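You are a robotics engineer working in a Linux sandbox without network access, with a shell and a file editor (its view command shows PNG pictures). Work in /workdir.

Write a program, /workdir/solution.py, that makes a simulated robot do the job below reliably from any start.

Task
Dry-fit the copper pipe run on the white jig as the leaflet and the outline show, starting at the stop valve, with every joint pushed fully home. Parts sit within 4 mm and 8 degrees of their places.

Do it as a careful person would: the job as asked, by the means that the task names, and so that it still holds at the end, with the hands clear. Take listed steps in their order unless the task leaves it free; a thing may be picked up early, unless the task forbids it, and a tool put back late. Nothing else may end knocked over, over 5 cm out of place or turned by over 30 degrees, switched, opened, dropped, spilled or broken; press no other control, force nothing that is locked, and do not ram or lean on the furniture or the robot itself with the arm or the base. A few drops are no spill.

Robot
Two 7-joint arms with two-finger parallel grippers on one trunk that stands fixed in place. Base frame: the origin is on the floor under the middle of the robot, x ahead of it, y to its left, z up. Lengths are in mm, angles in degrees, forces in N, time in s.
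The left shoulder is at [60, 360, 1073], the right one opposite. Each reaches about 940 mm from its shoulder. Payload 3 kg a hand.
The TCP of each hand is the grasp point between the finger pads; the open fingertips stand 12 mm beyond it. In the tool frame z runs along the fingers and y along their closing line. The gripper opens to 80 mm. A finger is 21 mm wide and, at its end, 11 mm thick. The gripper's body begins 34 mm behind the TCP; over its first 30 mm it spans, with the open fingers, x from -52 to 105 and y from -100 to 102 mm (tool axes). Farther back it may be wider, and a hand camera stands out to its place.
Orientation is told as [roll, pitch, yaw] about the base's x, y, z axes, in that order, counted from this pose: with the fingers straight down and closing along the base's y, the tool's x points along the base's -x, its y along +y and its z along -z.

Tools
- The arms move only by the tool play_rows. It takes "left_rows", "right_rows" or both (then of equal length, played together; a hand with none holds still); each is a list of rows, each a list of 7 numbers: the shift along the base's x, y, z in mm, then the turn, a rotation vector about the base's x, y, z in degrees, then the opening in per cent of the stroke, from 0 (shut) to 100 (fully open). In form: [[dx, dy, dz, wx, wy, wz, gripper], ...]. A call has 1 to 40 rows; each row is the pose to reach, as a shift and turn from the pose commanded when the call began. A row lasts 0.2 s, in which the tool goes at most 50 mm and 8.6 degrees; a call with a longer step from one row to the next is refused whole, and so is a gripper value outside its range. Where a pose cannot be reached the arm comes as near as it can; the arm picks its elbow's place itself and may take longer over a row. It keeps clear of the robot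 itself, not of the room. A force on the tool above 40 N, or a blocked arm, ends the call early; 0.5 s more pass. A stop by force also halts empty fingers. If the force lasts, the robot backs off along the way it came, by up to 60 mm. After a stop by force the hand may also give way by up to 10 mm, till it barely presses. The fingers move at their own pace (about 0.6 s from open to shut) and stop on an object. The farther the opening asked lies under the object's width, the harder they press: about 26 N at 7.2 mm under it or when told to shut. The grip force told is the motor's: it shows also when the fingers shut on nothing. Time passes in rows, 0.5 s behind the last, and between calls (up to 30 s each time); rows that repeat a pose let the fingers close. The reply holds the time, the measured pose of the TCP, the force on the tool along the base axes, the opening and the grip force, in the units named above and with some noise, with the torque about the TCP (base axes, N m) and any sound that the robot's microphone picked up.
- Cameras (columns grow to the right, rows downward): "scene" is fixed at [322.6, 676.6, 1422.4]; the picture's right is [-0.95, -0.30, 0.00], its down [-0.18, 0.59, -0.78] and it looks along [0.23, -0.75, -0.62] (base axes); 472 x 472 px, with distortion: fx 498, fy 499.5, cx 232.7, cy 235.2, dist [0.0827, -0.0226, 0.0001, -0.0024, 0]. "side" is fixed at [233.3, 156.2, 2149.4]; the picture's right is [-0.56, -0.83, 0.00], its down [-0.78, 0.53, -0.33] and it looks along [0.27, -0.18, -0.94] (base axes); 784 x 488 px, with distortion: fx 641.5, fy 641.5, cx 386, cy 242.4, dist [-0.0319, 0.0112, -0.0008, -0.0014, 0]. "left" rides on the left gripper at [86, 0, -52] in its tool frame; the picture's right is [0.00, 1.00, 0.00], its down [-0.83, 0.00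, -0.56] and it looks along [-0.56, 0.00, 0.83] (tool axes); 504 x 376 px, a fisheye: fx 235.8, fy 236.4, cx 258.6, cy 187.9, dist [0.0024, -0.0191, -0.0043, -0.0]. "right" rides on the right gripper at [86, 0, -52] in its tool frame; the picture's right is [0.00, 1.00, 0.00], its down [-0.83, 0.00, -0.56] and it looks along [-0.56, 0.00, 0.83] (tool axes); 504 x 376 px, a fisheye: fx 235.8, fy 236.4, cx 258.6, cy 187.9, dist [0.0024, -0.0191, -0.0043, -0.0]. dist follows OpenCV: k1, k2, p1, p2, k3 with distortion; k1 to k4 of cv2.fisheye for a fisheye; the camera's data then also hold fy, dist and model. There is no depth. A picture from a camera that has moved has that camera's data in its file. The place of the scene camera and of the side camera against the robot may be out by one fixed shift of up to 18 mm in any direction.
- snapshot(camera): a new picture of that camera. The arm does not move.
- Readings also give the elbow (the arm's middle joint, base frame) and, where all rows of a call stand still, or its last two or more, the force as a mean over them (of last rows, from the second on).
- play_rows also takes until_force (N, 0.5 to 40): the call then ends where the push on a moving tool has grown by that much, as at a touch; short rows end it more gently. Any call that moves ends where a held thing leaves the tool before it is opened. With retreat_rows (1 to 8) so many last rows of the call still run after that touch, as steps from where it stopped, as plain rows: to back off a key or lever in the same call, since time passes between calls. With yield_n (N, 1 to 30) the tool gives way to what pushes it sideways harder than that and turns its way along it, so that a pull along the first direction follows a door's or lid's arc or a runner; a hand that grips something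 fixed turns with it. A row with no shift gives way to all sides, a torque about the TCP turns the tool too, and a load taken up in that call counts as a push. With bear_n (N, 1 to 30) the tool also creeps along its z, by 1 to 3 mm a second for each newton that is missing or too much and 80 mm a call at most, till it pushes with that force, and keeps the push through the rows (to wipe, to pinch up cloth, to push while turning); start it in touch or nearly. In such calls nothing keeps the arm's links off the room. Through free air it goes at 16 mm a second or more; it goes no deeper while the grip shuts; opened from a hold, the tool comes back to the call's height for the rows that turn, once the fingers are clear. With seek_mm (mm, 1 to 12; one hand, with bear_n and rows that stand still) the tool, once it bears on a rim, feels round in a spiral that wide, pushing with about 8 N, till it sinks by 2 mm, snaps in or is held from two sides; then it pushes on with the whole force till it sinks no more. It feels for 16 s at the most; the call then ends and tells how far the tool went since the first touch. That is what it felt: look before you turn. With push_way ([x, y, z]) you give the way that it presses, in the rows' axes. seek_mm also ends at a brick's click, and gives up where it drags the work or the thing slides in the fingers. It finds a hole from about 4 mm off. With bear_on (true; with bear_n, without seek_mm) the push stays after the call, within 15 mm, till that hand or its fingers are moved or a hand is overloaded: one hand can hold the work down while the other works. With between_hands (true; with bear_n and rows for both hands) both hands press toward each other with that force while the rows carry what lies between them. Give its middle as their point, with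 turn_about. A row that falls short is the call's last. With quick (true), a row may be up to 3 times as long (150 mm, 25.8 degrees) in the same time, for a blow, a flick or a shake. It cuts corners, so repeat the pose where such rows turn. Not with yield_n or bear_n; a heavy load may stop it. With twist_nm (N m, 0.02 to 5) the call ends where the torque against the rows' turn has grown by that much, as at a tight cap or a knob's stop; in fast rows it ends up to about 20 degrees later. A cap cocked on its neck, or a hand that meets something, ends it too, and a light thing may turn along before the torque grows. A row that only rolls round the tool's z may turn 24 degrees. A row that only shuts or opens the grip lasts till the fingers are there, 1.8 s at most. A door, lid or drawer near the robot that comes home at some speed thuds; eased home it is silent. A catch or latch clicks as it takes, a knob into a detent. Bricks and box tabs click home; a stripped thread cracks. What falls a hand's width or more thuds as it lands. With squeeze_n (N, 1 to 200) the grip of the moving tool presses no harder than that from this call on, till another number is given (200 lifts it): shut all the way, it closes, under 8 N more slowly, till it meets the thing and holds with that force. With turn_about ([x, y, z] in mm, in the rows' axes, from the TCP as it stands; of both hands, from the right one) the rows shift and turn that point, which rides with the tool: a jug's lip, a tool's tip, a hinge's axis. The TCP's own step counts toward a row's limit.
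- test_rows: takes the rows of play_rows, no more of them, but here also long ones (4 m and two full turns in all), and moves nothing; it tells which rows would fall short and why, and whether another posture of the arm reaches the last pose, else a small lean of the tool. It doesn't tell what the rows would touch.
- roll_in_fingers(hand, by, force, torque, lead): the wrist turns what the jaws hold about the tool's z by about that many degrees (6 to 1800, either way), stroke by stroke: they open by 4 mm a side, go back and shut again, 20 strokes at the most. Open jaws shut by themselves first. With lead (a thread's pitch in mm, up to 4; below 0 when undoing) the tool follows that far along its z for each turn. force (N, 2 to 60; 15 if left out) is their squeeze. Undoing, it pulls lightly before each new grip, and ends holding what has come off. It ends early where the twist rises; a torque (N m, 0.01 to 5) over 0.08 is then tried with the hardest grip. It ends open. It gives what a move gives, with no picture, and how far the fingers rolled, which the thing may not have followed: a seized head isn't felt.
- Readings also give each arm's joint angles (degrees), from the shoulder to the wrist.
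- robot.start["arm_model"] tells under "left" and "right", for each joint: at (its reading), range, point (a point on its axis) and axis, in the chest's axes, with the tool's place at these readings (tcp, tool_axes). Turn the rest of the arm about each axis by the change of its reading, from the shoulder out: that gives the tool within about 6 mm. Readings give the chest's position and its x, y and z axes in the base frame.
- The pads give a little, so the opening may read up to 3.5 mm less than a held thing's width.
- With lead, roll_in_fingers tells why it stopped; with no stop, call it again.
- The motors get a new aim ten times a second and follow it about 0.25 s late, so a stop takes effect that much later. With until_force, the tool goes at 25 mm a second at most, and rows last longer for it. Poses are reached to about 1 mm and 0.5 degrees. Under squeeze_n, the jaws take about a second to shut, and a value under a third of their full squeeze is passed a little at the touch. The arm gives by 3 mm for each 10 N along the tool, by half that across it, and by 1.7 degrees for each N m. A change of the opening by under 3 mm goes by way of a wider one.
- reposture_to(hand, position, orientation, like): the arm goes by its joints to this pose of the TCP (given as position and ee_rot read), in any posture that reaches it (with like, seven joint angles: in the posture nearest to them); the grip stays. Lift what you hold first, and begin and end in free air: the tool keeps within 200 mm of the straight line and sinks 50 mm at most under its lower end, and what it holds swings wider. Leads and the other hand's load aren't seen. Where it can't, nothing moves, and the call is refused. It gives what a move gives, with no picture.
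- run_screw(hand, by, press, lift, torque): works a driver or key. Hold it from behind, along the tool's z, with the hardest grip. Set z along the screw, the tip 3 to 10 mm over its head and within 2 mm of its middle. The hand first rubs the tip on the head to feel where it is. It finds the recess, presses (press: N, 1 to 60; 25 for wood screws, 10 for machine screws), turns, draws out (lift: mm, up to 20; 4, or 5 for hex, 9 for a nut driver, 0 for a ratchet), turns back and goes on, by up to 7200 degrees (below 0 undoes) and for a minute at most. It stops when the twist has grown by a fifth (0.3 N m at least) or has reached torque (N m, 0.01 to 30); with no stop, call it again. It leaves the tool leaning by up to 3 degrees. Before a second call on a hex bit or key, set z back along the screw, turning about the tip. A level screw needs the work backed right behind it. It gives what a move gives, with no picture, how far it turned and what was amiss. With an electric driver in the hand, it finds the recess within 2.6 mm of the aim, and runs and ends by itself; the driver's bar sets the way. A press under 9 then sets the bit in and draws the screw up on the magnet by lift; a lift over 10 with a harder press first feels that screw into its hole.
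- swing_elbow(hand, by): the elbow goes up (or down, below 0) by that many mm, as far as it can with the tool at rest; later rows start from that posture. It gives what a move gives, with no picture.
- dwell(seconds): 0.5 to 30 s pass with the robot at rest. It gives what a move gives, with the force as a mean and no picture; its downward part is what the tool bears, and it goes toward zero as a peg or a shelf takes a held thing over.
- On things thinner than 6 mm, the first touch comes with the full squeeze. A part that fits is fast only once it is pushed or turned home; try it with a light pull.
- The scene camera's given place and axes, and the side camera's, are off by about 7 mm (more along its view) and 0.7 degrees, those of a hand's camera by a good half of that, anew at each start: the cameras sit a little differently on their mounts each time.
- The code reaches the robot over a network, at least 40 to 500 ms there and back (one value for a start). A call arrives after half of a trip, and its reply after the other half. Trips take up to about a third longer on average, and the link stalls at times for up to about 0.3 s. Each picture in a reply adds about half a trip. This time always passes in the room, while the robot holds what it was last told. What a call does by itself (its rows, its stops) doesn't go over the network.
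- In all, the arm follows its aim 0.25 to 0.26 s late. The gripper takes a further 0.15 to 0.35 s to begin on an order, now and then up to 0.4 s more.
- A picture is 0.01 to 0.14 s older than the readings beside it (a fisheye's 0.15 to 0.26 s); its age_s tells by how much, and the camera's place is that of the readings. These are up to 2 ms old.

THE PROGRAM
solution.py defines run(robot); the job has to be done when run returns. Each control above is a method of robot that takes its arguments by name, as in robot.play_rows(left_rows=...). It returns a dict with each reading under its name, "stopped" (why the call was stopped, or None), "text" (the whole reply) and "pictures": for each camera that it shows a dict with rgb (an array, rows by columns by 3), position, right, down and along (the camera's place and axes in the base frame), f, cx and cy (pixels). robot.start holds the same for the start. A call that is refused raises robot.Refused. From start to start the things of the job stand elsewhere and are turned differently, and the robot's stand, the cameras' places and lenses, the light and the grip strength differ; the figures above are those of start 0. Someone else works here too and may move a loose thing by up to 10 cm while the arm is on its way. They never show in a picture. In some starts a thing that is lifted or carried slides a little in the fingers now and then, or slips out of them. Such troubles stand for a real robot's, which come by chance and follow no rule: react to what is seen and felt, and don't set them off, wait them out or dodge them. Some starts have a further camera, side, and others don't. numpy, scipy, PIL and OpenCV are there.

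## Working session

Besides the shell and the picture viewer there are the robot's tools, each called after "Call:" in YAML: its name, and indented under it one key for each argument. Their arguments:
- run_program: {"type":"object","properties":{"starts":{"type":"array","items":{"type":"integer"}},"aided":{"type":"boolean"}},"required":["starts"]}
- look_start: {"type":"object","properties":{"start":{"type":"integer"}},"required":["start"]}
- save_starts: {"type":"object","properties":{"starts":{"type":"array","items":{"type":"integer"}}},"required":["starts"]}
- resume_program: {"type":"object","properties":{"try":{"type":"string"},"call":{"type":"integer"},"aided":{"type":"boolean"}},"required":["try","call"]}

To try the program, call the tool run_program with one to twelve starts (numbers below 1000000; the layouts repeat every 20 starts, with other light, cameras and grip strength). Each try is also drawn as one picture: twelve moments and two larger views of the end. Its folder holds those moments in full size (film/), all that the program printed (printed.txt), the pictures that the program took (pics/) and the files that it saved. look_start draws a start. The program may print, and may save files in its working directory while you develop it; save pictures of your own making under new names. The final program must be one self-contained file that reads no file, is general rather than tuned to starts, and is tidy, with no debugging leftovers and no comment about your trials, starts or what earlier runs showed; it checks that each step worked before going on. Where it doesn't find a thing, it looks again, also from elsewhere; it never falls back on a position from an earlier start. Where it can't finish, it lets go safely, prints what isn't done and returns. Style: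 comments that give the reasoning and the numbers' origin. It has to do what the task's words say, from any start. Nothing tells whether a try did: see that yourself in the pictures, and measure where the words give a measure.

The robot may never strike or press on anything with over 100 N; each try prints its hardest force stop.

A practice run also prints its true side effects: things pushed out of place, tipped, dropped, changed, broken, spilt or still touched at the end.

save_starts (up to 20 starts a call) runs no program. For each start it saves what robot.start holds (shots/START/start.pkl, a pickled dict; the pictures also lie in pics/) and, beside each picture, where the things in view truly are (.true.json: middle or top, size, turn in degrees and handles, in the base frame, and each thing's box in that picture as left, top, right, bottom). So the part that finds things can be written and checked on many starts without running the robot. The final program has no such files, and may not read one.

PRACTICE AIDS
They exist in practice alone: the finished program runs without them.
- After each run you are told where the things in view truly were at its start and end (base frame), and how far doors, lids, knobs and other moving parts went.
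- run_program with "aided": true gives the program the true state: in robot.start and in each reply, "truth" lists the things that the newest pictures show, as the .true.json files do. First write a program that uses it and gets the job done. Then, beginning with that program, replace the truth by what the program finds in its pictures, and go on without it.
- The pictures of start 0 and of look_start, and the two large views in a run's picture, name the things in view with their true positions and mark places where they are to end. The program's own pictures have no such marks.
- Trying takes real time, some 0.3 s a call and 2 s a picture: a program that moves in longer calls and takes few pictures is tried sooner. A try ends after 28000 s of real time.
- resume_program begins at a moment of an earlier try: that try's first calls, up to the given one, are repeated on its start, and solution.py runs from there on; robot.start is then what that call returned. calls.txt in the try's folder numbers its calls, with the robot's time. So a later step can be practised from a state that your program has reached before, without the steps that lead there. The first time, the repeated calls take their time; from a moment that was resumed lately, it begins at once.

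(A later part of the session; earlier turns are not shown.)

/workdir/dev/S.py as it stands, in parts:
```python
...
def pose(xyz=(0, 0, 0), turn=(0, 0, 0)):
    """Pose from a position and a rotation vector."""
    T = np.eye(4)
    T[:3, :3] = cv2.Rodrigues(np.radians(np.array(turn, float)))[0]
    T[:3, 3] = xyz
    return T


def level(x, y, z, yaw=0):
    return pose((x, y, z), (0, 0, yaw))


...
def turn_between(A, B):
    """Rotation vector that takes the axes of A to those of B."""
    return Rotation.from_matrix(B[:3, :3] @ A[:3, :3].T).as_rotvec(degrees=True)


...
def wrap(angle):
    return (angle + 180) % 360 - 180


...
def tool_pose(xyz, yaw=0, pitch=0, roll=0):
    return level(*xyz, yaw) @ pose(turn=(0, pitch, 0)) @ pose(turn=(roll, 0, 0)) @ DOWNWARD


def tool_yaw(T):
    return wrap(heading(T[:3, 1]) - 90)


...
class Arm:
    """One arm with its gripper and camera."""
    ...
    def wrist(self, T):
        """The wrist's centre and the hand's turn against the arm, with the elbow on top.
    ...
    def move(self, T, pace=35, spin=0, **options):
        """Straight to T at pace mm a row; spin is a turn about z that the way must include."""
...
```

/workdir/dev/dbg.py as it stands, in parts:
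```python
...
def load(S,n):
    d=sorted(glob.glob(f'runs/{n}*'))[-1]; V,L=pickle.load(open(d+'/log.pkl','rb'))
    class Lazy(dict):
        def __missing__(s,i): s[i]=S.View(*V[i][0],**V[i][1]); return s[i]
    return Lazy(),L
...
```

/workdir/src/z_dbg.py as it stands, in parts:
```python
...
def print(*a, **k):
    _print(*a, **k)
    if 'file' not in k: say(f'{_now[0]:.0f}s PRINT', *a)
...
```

```bash
cd /workdir && echo == 3; cat runs/016_start3/trace.txt | cut -c1-170 | grep -v "pick #\|grip \[" | head -56
```

```text
== 3
cal [558.0 16.0 752.0 0.0 0.0 0.0] [0, 0, 0, 0, 0, 0, 0, 0, 0, 1, 1, 1, 1, 1, 1, 1, 1]
118s survey_jig [9] [561.4 10.8 751.7 0.0 0.0 0.0] [-6.5 1.9 -3.0 -0.1 0.0 0.3] [1.07, 1.0, 0.86] [-1.8 4.0 -2.2 -0.3 0.4 -0.1] [1.11, 1.0, 0.83]
140s take_stock [8] 15 v 22 long(641,-549,5) shor(645,-599,4) shor(636,-499,5) medi(633,-450,5) stop(525,-524,-85) elbo(510,-432,-83) long(628,-400,5) stop(532,-589,-168)
140s survey_table [9] [0.0 -684.0 -12.0] [-0.0, 1.0, 0.0] [170.3 0.0 -12.0] [-0.94, -0.03, 0.34] [-16.1 -472.1 2.0 0.0 0.0 5.0] [154.4 166.8]
162s measure [1] medium pipe [618.6 -301.7 760.6 0.3 -6.0 7.9] 0.66 # 1 true [0.4 1.7 4.4] -85.00 90
162s plan [2] 2 right [39.0 -0.0 3.4 0.0 -0.0 180.0] at [656.6 -296.0 768.0 7.7 6.0 -172.1]
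   hold 1.00 6.94 [1.2 0.6 0.2 0.0 -5.0 -0.3] # 3 true [1.1 0.3 -3.2] 84
204s PRINT Step 2: the medium pipe has slid in the fingers.
227s take_stock [1] 15 v 27 long(641,-549,5) shor(645,-599,4) shor(636,-499,5) medi(633,-450,5) stop(525,-524,-85) elbo(510,-432,-83) long(628,-400,5) stop(532,-589,-168)
236s measure [1] medium pipe [470.8 -97.9 762.6 -0.0 -0.0 1.1] 0.94 # 8 true [0.2 -0.1 0.4] 91.00 90
236s plan [4] 2 right [-39.0 0.0 3.4 0.0 -0.0 0.0] at [431.8 -98.6 766.0 -0.0 -0.0 1.1]
   hold 0.99 1.68 [-1.4 0.7 -0.8 -0.0 0.5 -0.4] # 10 true [-0.8 -0.2 -0.2] 90
   tight [-1.4 0.7 -0.6 0.0 -0.1 -0.4]
   blocked [-1.5 -0.4 0.8] [0.0 -0.2]
     stop [20.3 0.2 0.1] [-1.1 0.6 -2.6]
   in [20.4 0.0 0.1] 0
305s insert [0] 2
   seen 2 0.96 gap -0.46 [-0.1 0.5 -0.0 0.0 -0.0 0.4] # 15 true [0.6 -0.1 -0.2] 0.00
322s measure [1] tee [419.6 -349.7 768.3 0.0 -0.0 -85.0] 0.78 # 19 true [0.2 0.9 0.7] -85.00 1
322s plan [0] 3 right [-0.0 29.0 3.4 0.0 -0.0 90.0] at [448.5 -347.2 771.7 -0.0 -0.0 5.0]
   hold 0.85 1.32 [-0.4 0.7 -0.1 -0.4 -0.8 0.4] # 21 true [0.6 0.4 -0.1] 0
   tight [-0.4 0.7 0.0 -0.3 -0.4 0.5]
     stop [18.8 -0.1 0.8] [-2.0 0.6 1.0]
   in [18.9 -0.1 0.6] 0
388s insert [1] 3
   seen 3 0.75 gap 0.62 [-0.9 -0.6 -0.1 0.0 0.1 -2.3] # 26 true [0.8 0.2 0.8] 88.00
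404s measure [1] medium pipe [631.6 -449.6 764.7 -0.0 0.0 5.0] 0.86 # 30 true [0.4 0.6 0.3] -85.00 90
404s plan [1] 4 right [-39.0 0.0 3.4 0.0 -0.0 0.0] at [592.7 -453.1 768.1 -0.0 0.0 5.0]
   hold 1.00 6.58 [-1.2 0.8 0.1 -0.0 4.5 -0.1] # 32 true [-0.8 0.1 2.8] 86
438s PRINT Step 4: the medium pipe has slid in the fingers.
461s take_stock [1] 15 v 42 long(641,-549,5) shor(645,-599,4) shor(636,-499,5) stop(525,-524,-85) elbo(510,-432,-83) long(628,-400,5) stop(532,-589,-168) elbo(427,-441,-8
   seen 3 0.72 gap 0.47 [-0.8 -0.5 -0.1 0.0 0.1 -2.5] # 36 true [0.8 0.2 0.8] 88.00
475s measure [1] medium pipe [470.3 -103.0 762.6 -0.0 -0.0 0.0] 0.93 # 40 true [0.7 -0.0 0.4] -90.00 90
475s plan [1] 4 left [39.0 0.0 3.4 0.0 -0.0 0.0] at [509.3 -102.9 766.0 -0.0 -0.0 0.0]
515s PRINT Step 4: the medium pipe has left the fingers.
519s take_stock [1] 14 v 48 long(641,-549,5) shor(645,-599,4) shor(636,-499,5) stop(525,-524,-85) elbo(510,-432,-83) long(628,-400,5) stop(532,-589,-168) elbo(427,-441,-8
   seen 3 0.79 gap -0.04 [0.5 0.0 -0.1 -0.0 0.0 -1.3] # 42 true [0.8 0.2 0.8] 88.00
541s take_stock [10] 14 v 50 shor(636,-500,5) shor(645,-599,5) long(640,-549,5) stop(525,-526,8) long(628,-400,5) elbo(510,-432,-86) stop(531,-591,3) shor(624,-359,6) thr
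557s take_stock [1] 14 v 51 shor(636,-500,5) shor(645,-599,5) long(640,-549,5) stop(525,-526,8) long(628,-400,5) elbo(510,-432,-86) stop(531,-591,3) shor(624,-359,6) thre
565s take_stock [1] 15 v 52 shor(636,-500,5) shor(645,-599,5) long(640,-549,5) stop(525,-526,8) long(628,-400,5) elbo(510,-432,-86) stop(531,-591,3) shor(624,-359,6) thre
576s measure [1] medium pipe [478.8 -38.1 762.5 0.0 -0.0 90.9] 0.90 # 46 true [0.2 0.1 0.5] -179.00 90
576s plan [0] 4 left [-39.0 -0.0 3.4 0.0 -0.0 180.0] at [479.4 -77.1 765.9 -0.0 0.0 -89.1]
   hold 0.81 0.40 [0.2 0.0 0.0 -0.0 -0.1 0.2] # 48 true [-0.6 0.1 -0.4] 90
   tight [0.2 0.0 0.0 -0.0 -0.0 0.2]
     stop [20.7 -0.1 0.5] [-1.3 0.0 -0.5]
   in [20.7 -0.2 0.7] 0
644s insert [1] 4
   seen 4 0.92 gap -0.53 [-0.4 0.5 -0.0 -0.0 -0.0 -0.3] # 54 true [-0.5 0.5 -0.2] 0.00
652s PRINT Step 5: the left arm didn't get there: out of reach.
653s PRINT Step 5: the left arm didn't get there: out of reach.
655s PRINT Step 5: the left arm didn't get there: out of reach.
656s PRINT Step 5: the left arm didn't get there: out of reach.
657s PRINT Step 5: the left arm didn't get there: out of reach.
658s PRINT Step 5: the left arm didn't get there: out of reach.
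659s PRINT Step 5: the left arm didn't get there: out of reach.
660s PRINT Step 5: the left arm didn't get there: out of reach.
```

```bash
cd /workdir && echo == 4; cat runs/016_start4/trace.txt | cut -c1-150 | grep -v "pick #\|grip \[\|  stop\|take_st" | sed -n 2,92p; tail -5 runs/016_start0/calls.txt | cut -c1-400
```

```text
== 4
111s survey_jig [9] [512.3 111.2 752.1 0.0 0.0 -0.1] [3.3 1.6 4.1 -0.1 0.4 0.1] [1.01, 1.0, 0.92] [-4.1 0.8 -1.6 -0.3 -0.0 -0.4] [1.02, 1.0, 0.9]
131s survey_table [9] [0.0 -686.0 -12.0] [0.0, 1.0, 0.0] [195.7 0.0 -12.0] [-0.94, -0.03, 0.34] [3.0 -462.5 2.0 0.0 0.0 87.8] [167.6 153.4]
152s measure [1] medium pipe [608.9 -202.8 765.1 0.0 -0.0 -2.6] 0.80 # 2 true [0.1 -0.2 -0.1] -93.00 90
152s plan [3] 2 right [-39.0 0.0 3.4 0.0 -0.0 0.0] at [569.9 -201.0 768.5 0.0 -0.0 -2.6]
   hold 0.98 1.01 [-1.5 -0.2 0.6 -0.0 -0.4 0.4] # 4 true [0.7 -0.2 0.3] 90
   tight [-0.5 -0.1 -0.2 -0.0 -0.1 0.5]
   touched 0.12
   in [20.5 -0.1 -0.5] 0
205s insert [1] 2
   seen 2 0.92 gap -0.09 [0.0 0.1 0.0 0.1 -0.0 1.2] # 9 true [-0.4 -0.5 -0.6] 0.00
222s measure [1] tee [405.4 -226.3 768.6 -0.0 0.0 -92.5] 0.83 # 13 true [-0.6 -0.3 0.5] -93.00 0
222s plan [0] 3 right [-0.0 29.0 3.4 0.0 -0.0 90.0] at [434.4 -227.6 771.9 0.0 0.0 -2.5]
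   hold 0.79 1.10 [0.8 0.4 -0.1 0.4 -0.7 0.3] # 15 true [0.6 0.4 0.1] 0
   tight [0.7 0.4 0.1 0.2 -0.3 0.0]
   in [18.9 0.3 -0.4] 0
272s insert [1] 3
   seen 3 0.74 gap 0.01 [1.8 -0.0 -0.0 0.1 -0.0 -0.0] # 20 true [0.9 -0.2 0.4] 0.00
287s measure [1] medium pipe [602.9 -353.2 765.0 -0.0 -0.0 -2.6] 0.90 # 24 true [-0.9 0.2 0.0] -93.00 90
287s plan [2] 4 right [-39.0 0.0 3.4 0.0 -0.0 0.0] at [563.9 -351.4 768.4 -0.0 -0.0 -2.6]
   hold 1.00 1.22 [-1.1 -0.4 0.3 -0.0 -0.2 0.5] # 26 true [0.6 -0.3 0.7] 90
   tight [-0.5 -0.4 -0.2 -0.0 -0.1 0.4]
   in [21.2 0.7 -0.1] 0
341s insert [1] 4
   seen 4 0.95 gap -1.15 [0.9 0.6 -0.0 0.0 0.0 0.8] # 32 true [0.7 0.1 -0.6] 0.00
356s measure [1] tee [488.2 -230.1 768.6 -0.0 0.0 -92.7] 0.83 # 36 true [-0.5 -0.4 0.4] -93.00 0
356s plan [0] 5 right [-0.0 29.0 3.4 0.0 -0.0 90.0] at [517.2 -231.5 772.0 0.0 0.0 -2.7]
   hold 0.75 0.87 [-0.1 0.5 0.8 0.4 0.8 0.4] # 38 true [0.5 0.3 -0.1] 0
   tight [0.1 0.6 0.4 0.1 0.3 0.1]
   in [20.0 0.3 -0.1] 0
404s insert [1] 5
   seen 5 0.89 gap -0.71 [2.0 0.7 -0.1 0.0 -0.0 1.3] # 44 true [0.6 0.4 0.4] 1.00
422s measure [1] short pipe [606.8 -253.0 765.1 0.0 -0.0 -2.7] 0.78 # 48 true [0.2 -0.0 -0.1] -93.00 90
422s plan [2] 6 right [-29.0 0.0 8.0 0.0 -0.0 0.0] at [577.8 -251.6 773.1 0.0 -0.0 -2.7]
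   hold 1.00 1.05 [-1.6 -0.4 0.2 -0.0 -0.1 0.4] # 50 true [0.7 -0.2 -0.5] 89
   tight [-0.9 -0.4 -0.3 0.0 0.0 0.3]
   touched 2.36
   in [21.5 1.3 -1.9] 0
475s insert [1] 6
   seen 6 0.97 gap -0.01 [1.3 0.7 -0.0 0.0 0.0 -0.0] # 56 true [0.9 0.7 -0.6] 0.00
488s measure [1] elbow [400.8 -316.5 768.5 -0.0 0.0 -91.9] 0.89 # 60 true [-0.8 0.0 0.5] -93.00 0
488s plan [0] 7 right [-0.0 29.0 3.4 0.0 -0.0 90.0] at [429.8 -317.4 771.9 0.0 0.0 -1.9]
   hold 0.81 0.73 [0.6 0.1 -0.5 -1.2 -0.6 -0.6] # 62 true [0.7 0.1 -0.4] 1
   tight [0.4 -0.1 -0.2 -0.4 -0.3 -0.0]
   in [20.1 -0.1 -0.5] 0
541s insert [1] 7
   seen 7 0.86 gap 0.07 [1.8 0.8 -0.0 0.0 0.0 -0.1] # 68 true [1.2 0.8 0.4] 0.00
   pressed 7 True -6.87
   seen 7 0.83 gap -1.13 [1.5 1.6 -0.0 0.0 -0.0 0.7] # 72 true [0.2 0.8 -0.6] 89.00
   seen 3 0.79 gap -0.35 [0.6 0.3 -0.1 -0.0 0.1 0.2] # 75 true [-0.1 -0.2 0.4] 0.00
584s measure [1] long pipe [604.8 -303.3 764.8 0.0 -0.1 -2.5] 0.91 # 79 true [-0.8 0.3 0.2] -93.00 90
584s plan [0] 8 right [27.0 0.0 3.4 0.0 -0.0 0.0] at [631.8 -304.5 768.2 0.0 -0.1 -2.5]
   hold 0.77 1.20 [-0.7 0.6 -0.6 0.0 -0.2 -0.2] # 81 true [-0.5 -0.0 -0.1] 90
   tight [-0.7 0.6 -0.2 0.0 -0.1 -0.2]
   in [20.9 -0.0 -0.4] 0
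639s insert [1] 8
   seen 8 0.95 gap -0.65 [2.2 0.7 -0.0 0.0 -0.1 0.0] # 87 true [1.0 -0.2 -0.6] 0.00
654s measure [2] stop end [487.2 -413.5 768.0 0.0 9.2 178.5] 0.78 # 97 true [-0.2 -0.5 1.0] -93.00 93
654s plan [1] 9 right [-2.0 -0.0 3.4 0.0 -0.0 180.0] at [488.7 -413.5 771.7 -0.0 -9.2 -1.5]
675s PRINT Step 9: the fingers shut to 34 mm on the stop end.
   seen 8 0.96 gap -0.57 [2.2 0.8 -0.0 -0.0 -0.1 0.1] # 100 true [1.0 -0.2 -0.6] 0.00
704s measure [2] stop end [487.0 -413.5 768.6 0.0 3.0 176.7] 0.81 # 111 true [0.0 -0.5 0.4] -93.00 93
704s plan [1] 9 right [-2.0 -0.0 5.0 0.0 -0.0 180.0] at [488.7 -413.6 773.7 -0.0 -3.0 -3.3]
   hold 0.64 2.03 [-1.0 0.0 -0.3 0.1 4.0 2.3] # 113 true [-0.7 0.5 -0.6] 90
   tight [-0.6 -0.1 -0.2 -0.0 0.0 -0.0]
   in [19.5 -0.1 -1.0] 0
757s insert [1] 9
   seen 9 0.94 gap -0.61 [2.6 -0.8 -0.0 0.0 -0.0 -4.3] # 119 true [0.8 -1.3 -0.6] 1.00
   pressed 9 True -10.62
   seen 9 0.90 gap -1.18 [2.8 -0.7 -0.0 0.0 -0.0 -4.0] # 123 true [1.8 -1.3 -0.6] 0.00
802s straighten [3] 4 right
   seen 5 0.79 gap -0.81 [0.6 0.0 -0.1 0.1 -0.0 0.7] # 127 true [-0.4 -0.6 0.4] 0.00
818s measure [1] short pipe [600.2 -402.8 765.0 0.0 -0.0 -2.6] 0.86 # 131 true [-0.2 -0.2 0.0] -93.00 90
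818s plan [0] 10 right [29.0 0.0 3.4 0.0 -0.0 0.0] at [629.2 -404.2 768.4 0.0 -0.0 -2.6]
   hold 0.94 1.09 [-0.3 0.4 0.0 -0.0 -0.1 0.5] # 133 true [0.6 0.6 0.3] 90
   tight [-0.3 0.4 -0.0 -0.0 -0.1 0.5]
   in [22.4 0.8 0.1] 0
871s PRINT Step 10: the right arm didn't get there: stopped in row 3 (right hand): the force on the tool passed its limit at 40 N (the readings are fr
902s straighten [2] 4 right
   seen 5 0.80 gap -0.43 [-1.3 0.0 -0.0 -0.0 0.1 -1.0] # 139 true [-1.4 -0.6 0.4] 89.00
920s measure [1] short pipe [595.8 -502.3 764.9 -0.0 -0.0 177.4] 0.89 # 143 true [-0.8 -0.7 0.1] -93.00 90
920s plan [2] 10 right [-0.0 -0.0 5.0 0.0 -0.0 90.0] at [595.8 -501.6 769.9 -0.0 -8.0 -92.6] relay [422.2 -1.7 768.1 0.0 -0.0 90.0]
977s measure [1] short pipe [422.7 -8.9 763.0 0.0 -0.0 -0.1] 0.94 # 146 true [-0.7 -0.1 0.0] 90.00 90
977s plan [2] 10 right [29.0 0.0 3.4 0.0 -0.0 0.0] at [451.7 -8.9 766.4 0.0 -0.0 -0.1]
   hold 0.83 0.51 [-0.3 0.3 -0.2 0.0 -0.0 -0.1] # 148 true [0.5 -0.3 -0.0] 90
   tight [-0.3 0.3 -0.1 0.0 -0.0 -0.1]
   touched 18.17
   seen 5 0.80 gap -0.61 [-1.4 0.1 -0.0 0.1 0.1 -0.4] # 154 true [-1.4 -0.6 0.4] 0.00
   hold 0.75 5.53 [-0.5 0.2 -0.7 0.0 7.0 0.3] # 157 true [1.3 -0.2 -4.2] 97
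1024s PRINT Step 10: the short pipe has slid in the fingers.
1068s straighten [2] 4 right
   seen 5 0.71 gap -0.11 [-0.2 -1.0 -0.1 0.1 0.0 -0.0] # 162 true [-1.4 -1.6 0.4] 0.00
272 518.0 s play_rows
273 519.2 s dwell
274 519.3 s snapshot
275 521.9 s play_rows
276 522.8 s play_rows
```

View /workdir/runs/016_start19/film.png

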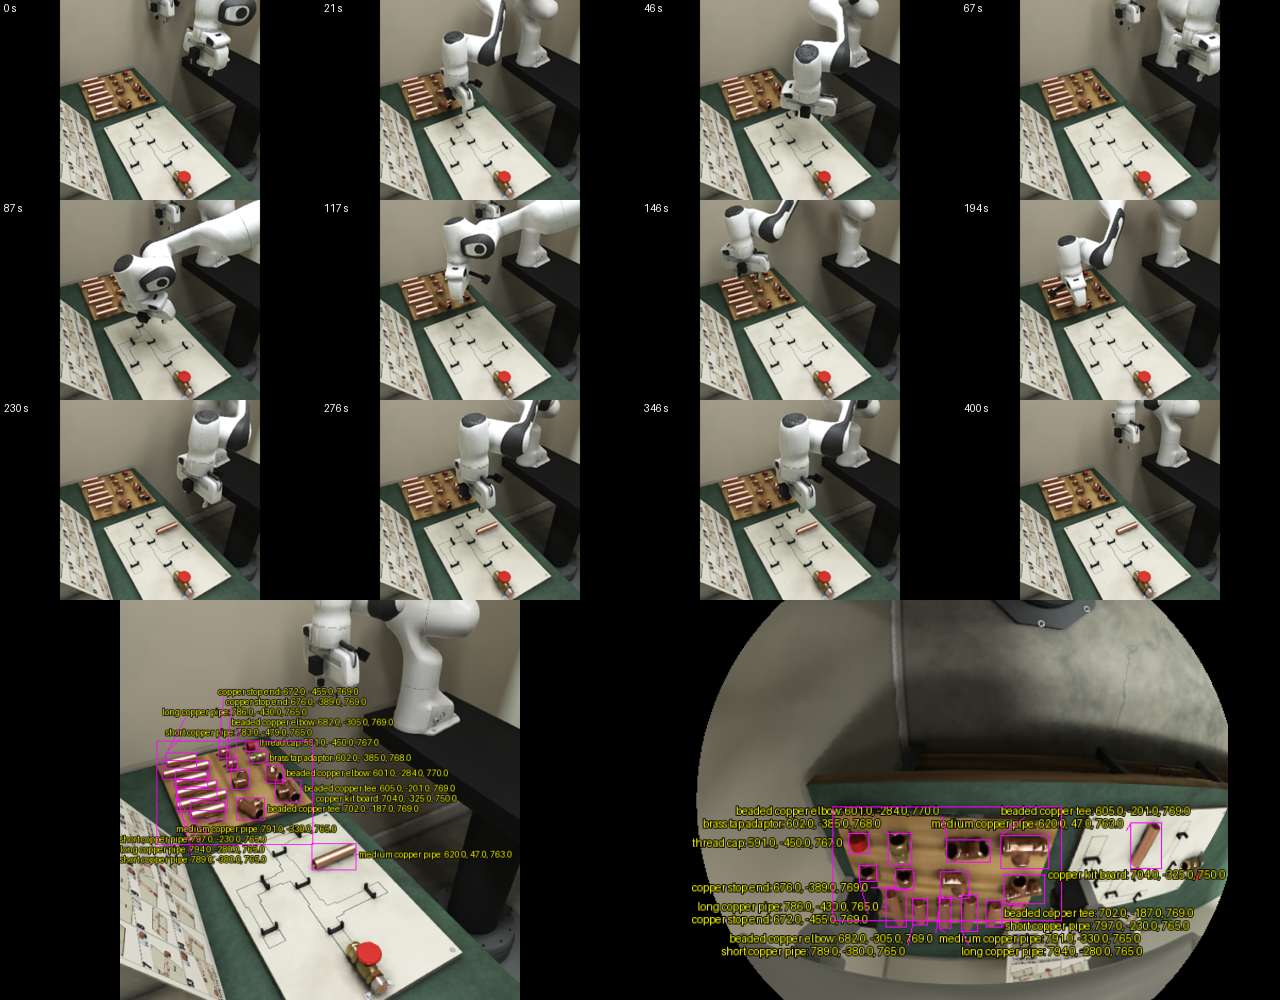

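```bash
cd /workdir && grep -n "" runs/016_start19/calls.txt | sed -n '112,128p' | cut -c1-80; cat > /tmp/x.py <<'EOF'
def run(robot):
    st = robot.start
    print({k: st[k] for k in st if 'joint' in k or 'position' in k or 'rot' in k or 'elbow' in k})
    print(st.get('arm_model'))
EOF
python - <<'EOF'
import pickle
s=pickle.load(open('/workdir/shots/19/start.pkl','rb'))
print(s['arm_model']); print({k:s[k] for k in s if 'joint' in k or 'position' in k})
EOF
```

```text
112:112 213.8 s snapshot
113:113 216.1 s play_rows
114:114 217.3 s dwell
115:115 217.4 s snapshot
116:116 224.6 s play_rows
117:117 227.5 s play_rows
118:118 230.4 s play_rows
119:119 234.2 s play_rows
120:120 237.5 s play_rows
121:121 238.7 s dwell
122:122 238.9 s snapshot
123:123 242.0 s play_rows
124:124 243.1 s dwell
125:125 243.3 s snapshot
126:126 245.7 s play_rows
127:127 246.8 s dwell
128:128 247.0 s snapshot
{'left': {'at': [26.61, -1.35, 9.06, 128.32, 0.27, 53.02, 35.53], 'range': [[-164.0, 164.0], [-99.0, 99.0], [-164.0, 164.0], [6.0, 174.0], [-164.0, 164.0], [-33.0, 179.0], [-209.0, 119.0]], 'point': [[60.0, 360.0, 0.0], [60.0, 360.0, 0.0], [53.3, 363.3, 315.9], [120.3, 315.2, 317.8], [410.2, 107.9, 152.7], [410.2, 107.9, 152.7], [481.8, 56.8, 45.7]], 'axis': [[0.0, 0.0, -1.0], [0.4479, 0.8941, 0.0], [0.0211, -0.0106, -0.9997], [0.5831, 0.8124, 0.0037], [-0.6502, 0.464, 0.6016], [0.5809, 0.814, 0.0], [0.0001, -0.0001, 1.0]], 'slides': [False, False, False, False, False, False, False], 'tcp': [481.8, 56.8, -54.3], 'tool_axes': [[-1.0, -0.0003, 0.0001], [-0.0003, 1.0, 0.0001], [-0.0001, 0.0001, -1.0]]}, 'right': {'at': [-11.1, -40.17, 2.29, 159.02, 1.68, 61.13, -10.18], 'range': [[-164.0, 164.0], [-99.0, 99.0], [-164.0, 164.0], [6.0, 174.0], [-164.0, 164.0], [-33.0, 179.0], [-209.0, 119.0]],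 'point': [[60.0, -360.0, 0.0], [60.0, -360.0, 0.0], [-140.0, -320.8, 241.5], [-77.6, -329.7, 294.7], [293.1, -393.6, 181.5], [293.1, -393.6, 181.5], [379.7, -409.2, 74.5]], 'axis': [[0.0, 0.0, 1.0], [0.1925, 0.9813, 0.0], [-0.6329, 0.1242, 0.7642], [0.1624, 0.9864, -0.0258], [0.862, -0.1545, -0.4827], [0.1764, 0.9843, 0.0], [0.0002, 0.0, -1.0]], 'slides': [False, False, False, False, False, False, False], 'tcp': [379.7, -409.2, -25.5], 'tool_axes': [[-1.0, -0.0004, -0.0002], [-0.0004, 1.0, 0.0], [0.0002, 0.0, -1.0]]}}
{'left_position': [481.7, 56.9, 1018.5], 'left_joint angles': [26.6, -1.4, 9.1, 128.3, 0.3, 53.0, 35.5], 'right_position': [379.8, -408.9, 1047.5], 'right_joint angles': [-11.1, -40.2, 2.3, 159.0, 1.7, 61.1, -10.2], 'chest position': [0.0, -0.0, 1073.0]}
```

```bash
cd /workdir && cat > /tmp/tail.py <<'EOF'
import pickle
def run(robot):
    st = robot.start
    st['arm_model'] = {'right': {'point': [[60, -360, 0]]}, 'left': {'point': [[60, 360, 0]]}}
    side = SIDE
    arm = Arm(robot, side)
    J = [None]
    rd = arm.read
    def read(r): rd(r); J[0] = r[side + '_joint angles']; print(np.r_[arm.tool[:3, 3], tool_yaw(arm.tool)].round().astype(int).tolist(), np.round(J[0]).astype(int).tolist(), arm.elbow.round().astype(int).tolist(), r['stopped'] or '')
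    arm.read = read; arm.read(st)
    arm.raise_elbow = lambda: None
    def go(T, n, spin=0):
        a = arm.aim; rest = turn_between(a, level(0, 0, 0, -spin) @ T)
        for t in np.arange(1, n + 1) / n:
            S = level(0, 0, 0, spin * t) @ pose(turn=rest * t) @ a; S[:3, 3] = a[:3, 3] * (1 - t) + T[:3, 3] * t
            try: arm.move(S)
            except Trouble as e: print(e); return
    x, y, z = arm.tool[:3, 3]
    yaw = tool_yaw(arm.tool)
    T = tool_pose((x, y, 952))
    turn = wrap(-yaw); needed = arm.wrist(T)[1] - arm.wrist(arm.aim)[1]; turn += 360 * round((needed - turn) / 360)
    print('turn', turn, needed, arm.wrist(arm.aim), arm.wrist(T))
    go(T, 4, turn)
    go(tool_pose(PARK), 6)
    for _ in range(2):
        try: arm.read(robot.swing_elbow(hand=side, by=150))
        except robot.Refused as e: print(e)
EOF
(cat dev/S.py; echo 'SIDE="right"; PARK=(380,-360,1032)'; cat /tmp/tail.py) > solution.py
```

```text
(no output)
```

Call:
resume_program:
  try: "016_start19"
  call: 114

```text
start 19: the program ran to its end; ended at 235 s after 11 calls; force stops 0; side effects: none; picture: runs/017_start19/film.png
truly, at the start (base frame, mm): medium copper pipe middle [791.0, -330.0, 765.0], turned -93.0 degrees; beaded copper tee middle [702.0, -187.0, 769.0], turned 109.0 degrees; medium copper pipe middle [800.0, -180.0, 765.0], turned -93.0 degrees; beaded copper tee middle [605.0, -201.0, 769.0], turned -93.0 degrees; short copper pipe middle [783.0, -479.0, 765.0], turned -93.0 degrees; beaded copper elbow middle [682.0, -305.0, 769.0], turned -93.0 degrees; long copper pipe middle [786.0, -430.0, 765.0], turned -93.0 degrees; copper stop end middle [676.0, -389.0, 769.0], turned -93.0 degrees; short copper pipe middle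 [797.0, -230.0, 765.0], turned -93.0 degrees; beaded copper elbow middle [601.0, -284.0, 770.0], turned 129.0 degrees; long copper pipe middle [794.0, -280.0, 765.0], turned -93.0 degrees; copper stop end middle [672.0, -455.0, 769.0], turned -93.0 degrees; short copper pipe middle [789.0, -380.0, 765.0], turned -93.0 degrees; brass tap adaptor middle [602.0, -385.0, 768.0], turned -93.0 degrees; thread cap middle [591.0, -450.0, 767.0], turned -93.0 degrees; copper kit board middle [704.0, -325.0, 750.0], turned -93.0 degrees
truly, at the end (base frame, mm): medium copper pipe middle [791.0, -330.0, 765.0], turned -93.0 degrees; beaded copper tee middle [702.0, -187.0, 769.0], turned 109.0 degrees; medium copper pipe middle [620.0, 48.0, 763.0], turned -90.0 degrees; beaded copper tee middle [605.0, -201.0, 769.0], turned -93.0 degrees; short copper pipe middle [783.0, -479.0, 765.0], turned -93.0 degrees; beaded copper elbow middle [682.0, -305.0, 769.0], turned -93.0 degrees; long copper pipe middle [786.0, -430.0, 765.0], turned -93.0 degrees; copper stop end middle [676.0, -389.0, 769.0], turned -93.0 degrees; short copper pipe middle [797.0, -230.0, 765.0], turned -93.0 degrees; beaded copper elbow middle [601.0, -284.0, 770.0], turned 129.0 degrees; long copper pipe middle [794.0, -280.0, 765.0], turned -93.0 degrees; copper stop end middle [672.0, -455.0, 769.0], turned -93.0 degrees; short copper pipe middle [789.0, -380.0, 765.0], turned -93.0 degrees; brass tap adaptor middle [602.0, -385.0, 768.0], turned -93.0 degrees; thread cap middle [591.0, -450.0, 767.0], turned -93.0 degrees; copper kit board middle [704.0, -325.0, 750.0], turned -93.0 degrees
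[555, 123, 830, -180] [40, 40, 6, 101, -28, 31, -113] [258, -185, 1265] 
turn -180.10000000000002 -171.29774609252635 (array([ 449.7149218 ,   52.79975989, 1016.36944004]), np.float64(81.95979077385306)) (array([ 491.6597675 ,   61.79774693, 1159.        ]), np.float64(-89.3379553186733))
[553, 125, 859, 135] [46, 40, 1, 92, -16, 49, -78] [246, -168, 1262] 
[552, 125, 890, 90] [49, 40, -4, 87, -3, 59, -43] [239, -167, 1268] 
[553, 125, 920, 45] [52, 36, -9, 88, 6, 60, -4] [225, -166, 1280] 
[552, 125, 950, 0] [60, 33, -18, 91, 12, 57, 38] [205, -169, 1296] 
[522, 42, 964, 0] [60, 19, -20, 111, 8, 51, 36] [171, -225, 1347] 
[495, -37, 979, 0] [59, 6, -22, 126, 3, 48, 35] [142, -283, 1380] 
[465, -120, 990, 0] [55, -8, -24, 140, -4, 47, 34] [107, -353, 1396] 
[436, -198, 1005, 0] [52, -21, -29, 149, -13, 50, 34] [63, -421, 1396] 
[430, -214, 1005, 0] [50, -24, -29, 151, -15, 51, 33] [50, -433, 1391] stopped in row 3 (right hand): the arm was blocked (forearm on something outside); the commanded pose is now the measured one
the right arm didn't get there: stopped in row 3 (right hand): the arm was blocked (forearm on something outside); the commanded pose is now the measured one
[430, -214, 1006, 0] [35, -22, -13, 151, -6, 50, 26] [37, -401, 1396] 
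[430, -214, 1006, 0] [35, -22, -13, 151, -6, 50, 26] [37, -401, 1396]
```

```bash
cd /workdir; ls; wc -l src/*.py; cat mk.sh; cat ed.py; cat src/a_head.py src/b_parts.py
```

```text
dev
ed.py
mk.sh
pics
pr.sh
runs
shots
solution.py
src
src_bak1
start0
trace.txt
truth_tab.py
v
   93 src/a_head.py
  120 src/b_parts.py
  269 src/c_see.py
  172 src/d_jig.py
  156 src/e_arm.py
  130 src/f_site.py
   68 src/g_plan.py
  695 src/h_job.py
   86 src/z_dbg.py
 1789 total
#!/bin/bash
# mk.sh [debug dict | final]
cd /workdir; cat src/[a-y]_*.py > dev/S.py
if [ "$1" = final ]; then cp dev/S.py solution.py; else (cat dev/S.py; echo; echo "DEBUG = dict(${1:-})"; cat src/z_dbg.py ${2:-}) > solution.py; fi
python -c "import solution"
def rep(f,a,b,n=1):
    p='src/'+[x for x in __import__('os').listdir('src') if x.startswith(f)][0]; s=open(p).read()
    assert s.count(a)>=1,('missing',a[:60]); assert n==0 or s.count(a)==n,('many',a[:60],s.count(a))
    open(p,'w').write(s.replace(a,b))
def between(f,a,b,new):
    p='src/'+[x for x in __import__('os').listdir('src') if x.startswith(f)][0]; s=open(p).read()
    i=s.index(a); j=s.index(b,i); open(p,'w').write(s[:i]+new+s[j:])
"""Dry-fit the copper pipe run on the white jig, joint by joint from the stop valve.

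Units are mm, degrees and N. A pose is a 4 x 4 matrix, in the base frame unless
said otherwise.
"""
import itertools
from collections import Counter, namedtuple
from contextlib import suppress

import cv2
import numpy as np
from numpy.linalg import inv, norm
from scipy.optimize import least_squares
from scipy.spatial import cKDTree
from scipy.spatial.transform import Rotation


class Trouble(Exception):
    """A step went wrong in a way that a fresh look and another try may cure."""


class Lost(Exception):
    """Something that the job needs is nowhere to be seen."""


# ------------------------------------------------------------------ geometry

def pose(xyz=(0, 0, 0), turn=(0, 0, 0)):
    """Pose from a position and a rotation vector."""
    T = np.eye(4)
    T[:3, :3] = cv2.Rodrigues(np.radians(np.array(turn, float)))[0]
    T[:3, 3] = xyz
    return T


def level(x, y, z, yaw=0):
    return pose((x, y, z), (0, 0, yaw))


def shifted(T, by):
    return pose(by) @ T


def carry(T, points):
    return np.asarray(points, float) @ T[:3, :3].T + T[:3, 3]


def turn_between(A, B):
    """Rotation vector that takes the axes of A to those of B."""
    return Rotation.from_matrix(B[:3, :3] @ A[:3, :3].T).as_rotvec(degrees=True)


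def heading(v):
    return np.degrees(np.arctan2(v[1], v[0]))


def wrap(angle):
    return (angle + 180) % 360 - 180


def unit(v):
    return v / (norm(v, axis=-1, keepdims=True) + 1e-12)


def box(low, high):
    return np.array(list(itertools.product(*zip(low, high))), float)


def lathe(profile, sides=36):
    """Vertices of a solid turned about x, from (x, radius) pairs."""
    a = np.arange(sides) * 2 * np.pi / sides
    return np.vstack([np.c_[np.full(sides, x), r * np.cos(a), r * np.sin(a)] for x, r in profile])


def skin(piece):
    """Points about 4 mm apart on the lines that join the first and last ring of a piece."""
    first, last = piece[piece[:, 0] == piece[0, 0]], piece[piece[:, 0] == piece[-1, 0]]
    count = int(abs(last[0, 0] - first[0, 0]) / 4) + 2
    return np.linspace(first, last, count).reshape(-1, 3)


UP = np.array([0., 0, 1])
DOWNWARD = pose(turn=(0, 180, 0))   # the tool's axes with the fingers straight down


def tool_pose(xyz, yaw=0, pitch=0, roll=0):
    return level(*xyz, yaw) @ pose(turn=(0, pitch, 0)) @ pose(turn=(roll, 0, 0)) @ DOWNWARD


def tool_yaw(T):
    return wrap(heading(T[:3, 1]) - 90)


# ------------------------------------------------------------------ the parts and the jig
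# All sizes here were measured in close pictures of the kit and of the printed outline.

AXIS = 14.5         # the run's axis over the jig: the fittings rest on their 29 mm beads
DEPTH = 19.7        # a pipe goes this far into a socket
QUARTER = level(0, 0, 0, 90)


def socket(mouth, radius=12.5):
    """The bead and the sleeve of a socket that opens toward +x at x = mouth."""
    bead = [(0, 12.5), (.6, 13.1), (2, 14), (3.2, 14.4), (4.2, 14.5), (5.2, 14.35), (6.4, 13.7),
            (7.7, radius)]
    return [lathe([(mouth - d, r) for d, r in bead]),
            lathe([(mouth - 7.7, radius), (mouth - 20, radius)])]


def bend():
    """The knee of an elbow, in slices, between sockets along +x and +y."""
    ring = lathe([(0, 12)]) - (0, 13, 0)
    rings = [carry(level(13, 13, 0, -a), ring) for a in np.linspace(0, 90, 7)]
    return [np.vstack(pair) for pair in zip(rings, rings[1:])]


# A way to grip a part: the point between the pads (part frame), the heading of the
# closing line, the width there, and how much less it is liked than the best one.
# A grip that covers a mouth can only serve to move the part.
Grip = namedtuple("Grip", "x y across width cost covers", defaults=(0, False))


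class Kind:
    """One sort of part: convex pieces in its own frame, which lies level when z is up.

    nose is the distance from the origin to the end that meets the joint. Lying by itself,
    the part has its origin rest over the ground, and its nose dips by dip degrees.
    """

    def __init__(self, name, colour, pieces, nose, rest, grips, depth=DEPTH, dip=0):
        self.name, self.colour, self.pieces, self.grips = name, colour, pieces, grips
        self.nose, self.rest, self.depth, self.dip = nose, rest, depth, dip
        self.is_pipe = name.endswith("pipe")
        self.is_round = name not in ("tee", "elbow")
        self.is_small = self.is_round and not self.is_pipe
        cloud = np.vstack([skin(p) for p in pieces] if self.is_pipe else pieces)
        self.cloud = cloud[np.unique(np.round(cloud / 2.5), axis=0, return_index=True)[1]]
        self.middle = (cloud.min(0) + cloud.max(0)) / 2


def pipe(name, length):
    # Held 9 mm from its free end, the fingers pass behind the saddle all the way home.
    half = length / 2
    grips = [Grip(s * (half - 9), 0, 90, 22, 1) for s in (1, -1)]
    if length > 110:    # only a long pipe leaves room between the saddle and the socket
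        grips += [Grip(s * 27, 0, 90, 22) for s in (1, -1)]
    if length < 78:     # only a short one fits between the fingers end to end
        grips.append(Grip(0, 0, 0, length, 3, True))
    return Kind(name + " pipe", "copper", [lathe([(-half, 11), (half, 11)])], half, 11, grips)


def turned(pieces, yaw):
    return [carry(level(0, 0, 0, yaw), p) for p in pieces]


SHORT, MEDIUM, LONG = pipe("short", 76), pipe("medium", 96), pipe("long", 116)
TEE = Kind("tee", "copper",
           socket(33) + turned(socket(33), 90) + turned(socket(33), 180)
           + [lathe([(-13, 12), (13, 12)])] + turned([lathe([(0, 12), (13, 12)])], 90),
           33, AXIS, [Grip(0, 29, 0, 29), Grip(29, 0, 90, 29, 1), Grip(-29, 0, 90, 29, 1)])
ELBOW = Kind("elbow", "copper", socket(33) + turned(socket(33), 90) + bend(),
             33, AXIS, [Grip(0, 29, 0, 29), Grip(29, 0, 90, 29)])
STOP_END = Kind("stop end", "copper",
                socket(12.5) + [lathe([(-7.5, 12.5), (-10, 12.2), (-11.7, 11), (-12.5, 9)])],
                12.5, AXIS, [Grip(-2, 0, 90, 29), Grip(0, 0, 0, 25, 3, True)], dip=3)
ADAPTOR = Kind("adaptor", "brass",
               socket(21.5, 13) + [lathe([(0, 15.5), (-7.5, 15.5)], 6),
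                                   lathe([(-7.5, 10.4), (-21.5, 10.4)])],
               21.5, 13.7, [Grip(-19.5, 0, 90, 21), Grip(0, 0, 0, 43, 3, True)], dip=-3)
CAP = Kind("thread cap", "red", [lathe([(9, 13), (-8, 13), (-9, 12)])],
           9, 13, [Grip(-2.5, 0, 90, 26), Grip(0, 0, 0, 18, 3, True)], depth=14)

# The jig frame has its origin on the jig's top under the first tee, y toward the valve.
# The leaflet's steps: the part, its place (x, y, yaw), the heading in which it is pushed
# home, and the step whose part it joins (step 1 is the valve, which is fixed to the jig).
Step = namedtuple("Step", "kind x y yaw push joins")
STEPS = {
    2: Step(MEDIUM, 0, 61.3, 90, 90, 1),
    3: Step(TEE, 0, 0, 90, 90, 2),
    4: Step(MEDIUM, 0, -61.3, 90, 90, 3),
    5: Step(TEE, 0, -122.6, -90, 90, 4),
    6: Step(SHORT, 0, -173.9, 90, 90, 5),
    7: Step(ELBOW, 0, -225.2, 90, 90, 6),
    8: Step(LONG, -71.3, 0, 0, 0, 3),
    9: Step(STOP_END, -122.1, 0, 0, 0, 8),
    10: Step(SHORT, 51.3, -122.6, 180, 180, 5),
    11: Step(ELBOW, 102.6, -122.6, 90, 180, 10),
    12: Step(LONG, 102.6, -51.3, -90, -90, 11),
    13: Step(STOP_END, 102.6, -.5, -90, -90, 12),
    14: Step(SHORT, -51.3, -225.2, 0, 0, 7),
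    15: Step(ADAPTOR, -91.1, -225.2, 0, 0, 14),
    16: Step(CAP, -107.6, -225.2, 0, 0, 15),
}
SADDLES = [(0, 39, 90), (0, -84, 90), (0, -187, 90), (-104, 0, 0), (64, -122.6, 0),
           (102.6, -19, 90), (-64, -225.2, 0)]      # x, y and the heading of the pipe in it
PLATE = ((-167, -264), (136, 186))
VALVE = [box((-17, 90, 0), (17, 180, 32)), box((-22, 122, 0), (22, 168, 72))]  # body, wheel
TABLE_TO_JIG = 12   # the jig's thickness
TABLE_TO_KIT = 14   # the kit board's


def upstream(number):
    """The steps that lead from that one back to the valve, nearest first."""
    joins = STEPS[number].joins
    return [joins, *upstream(joins)] if joins in STEPS else []


def line_end(number):
    """The last step of the straight line that the step's part is pushed along."""
    onward = [n for n, step in STEPS.items() if (step.joins, step.push) == (number, STEPS[number].push)]
    return line_end(onward[0]) if onward else number
```

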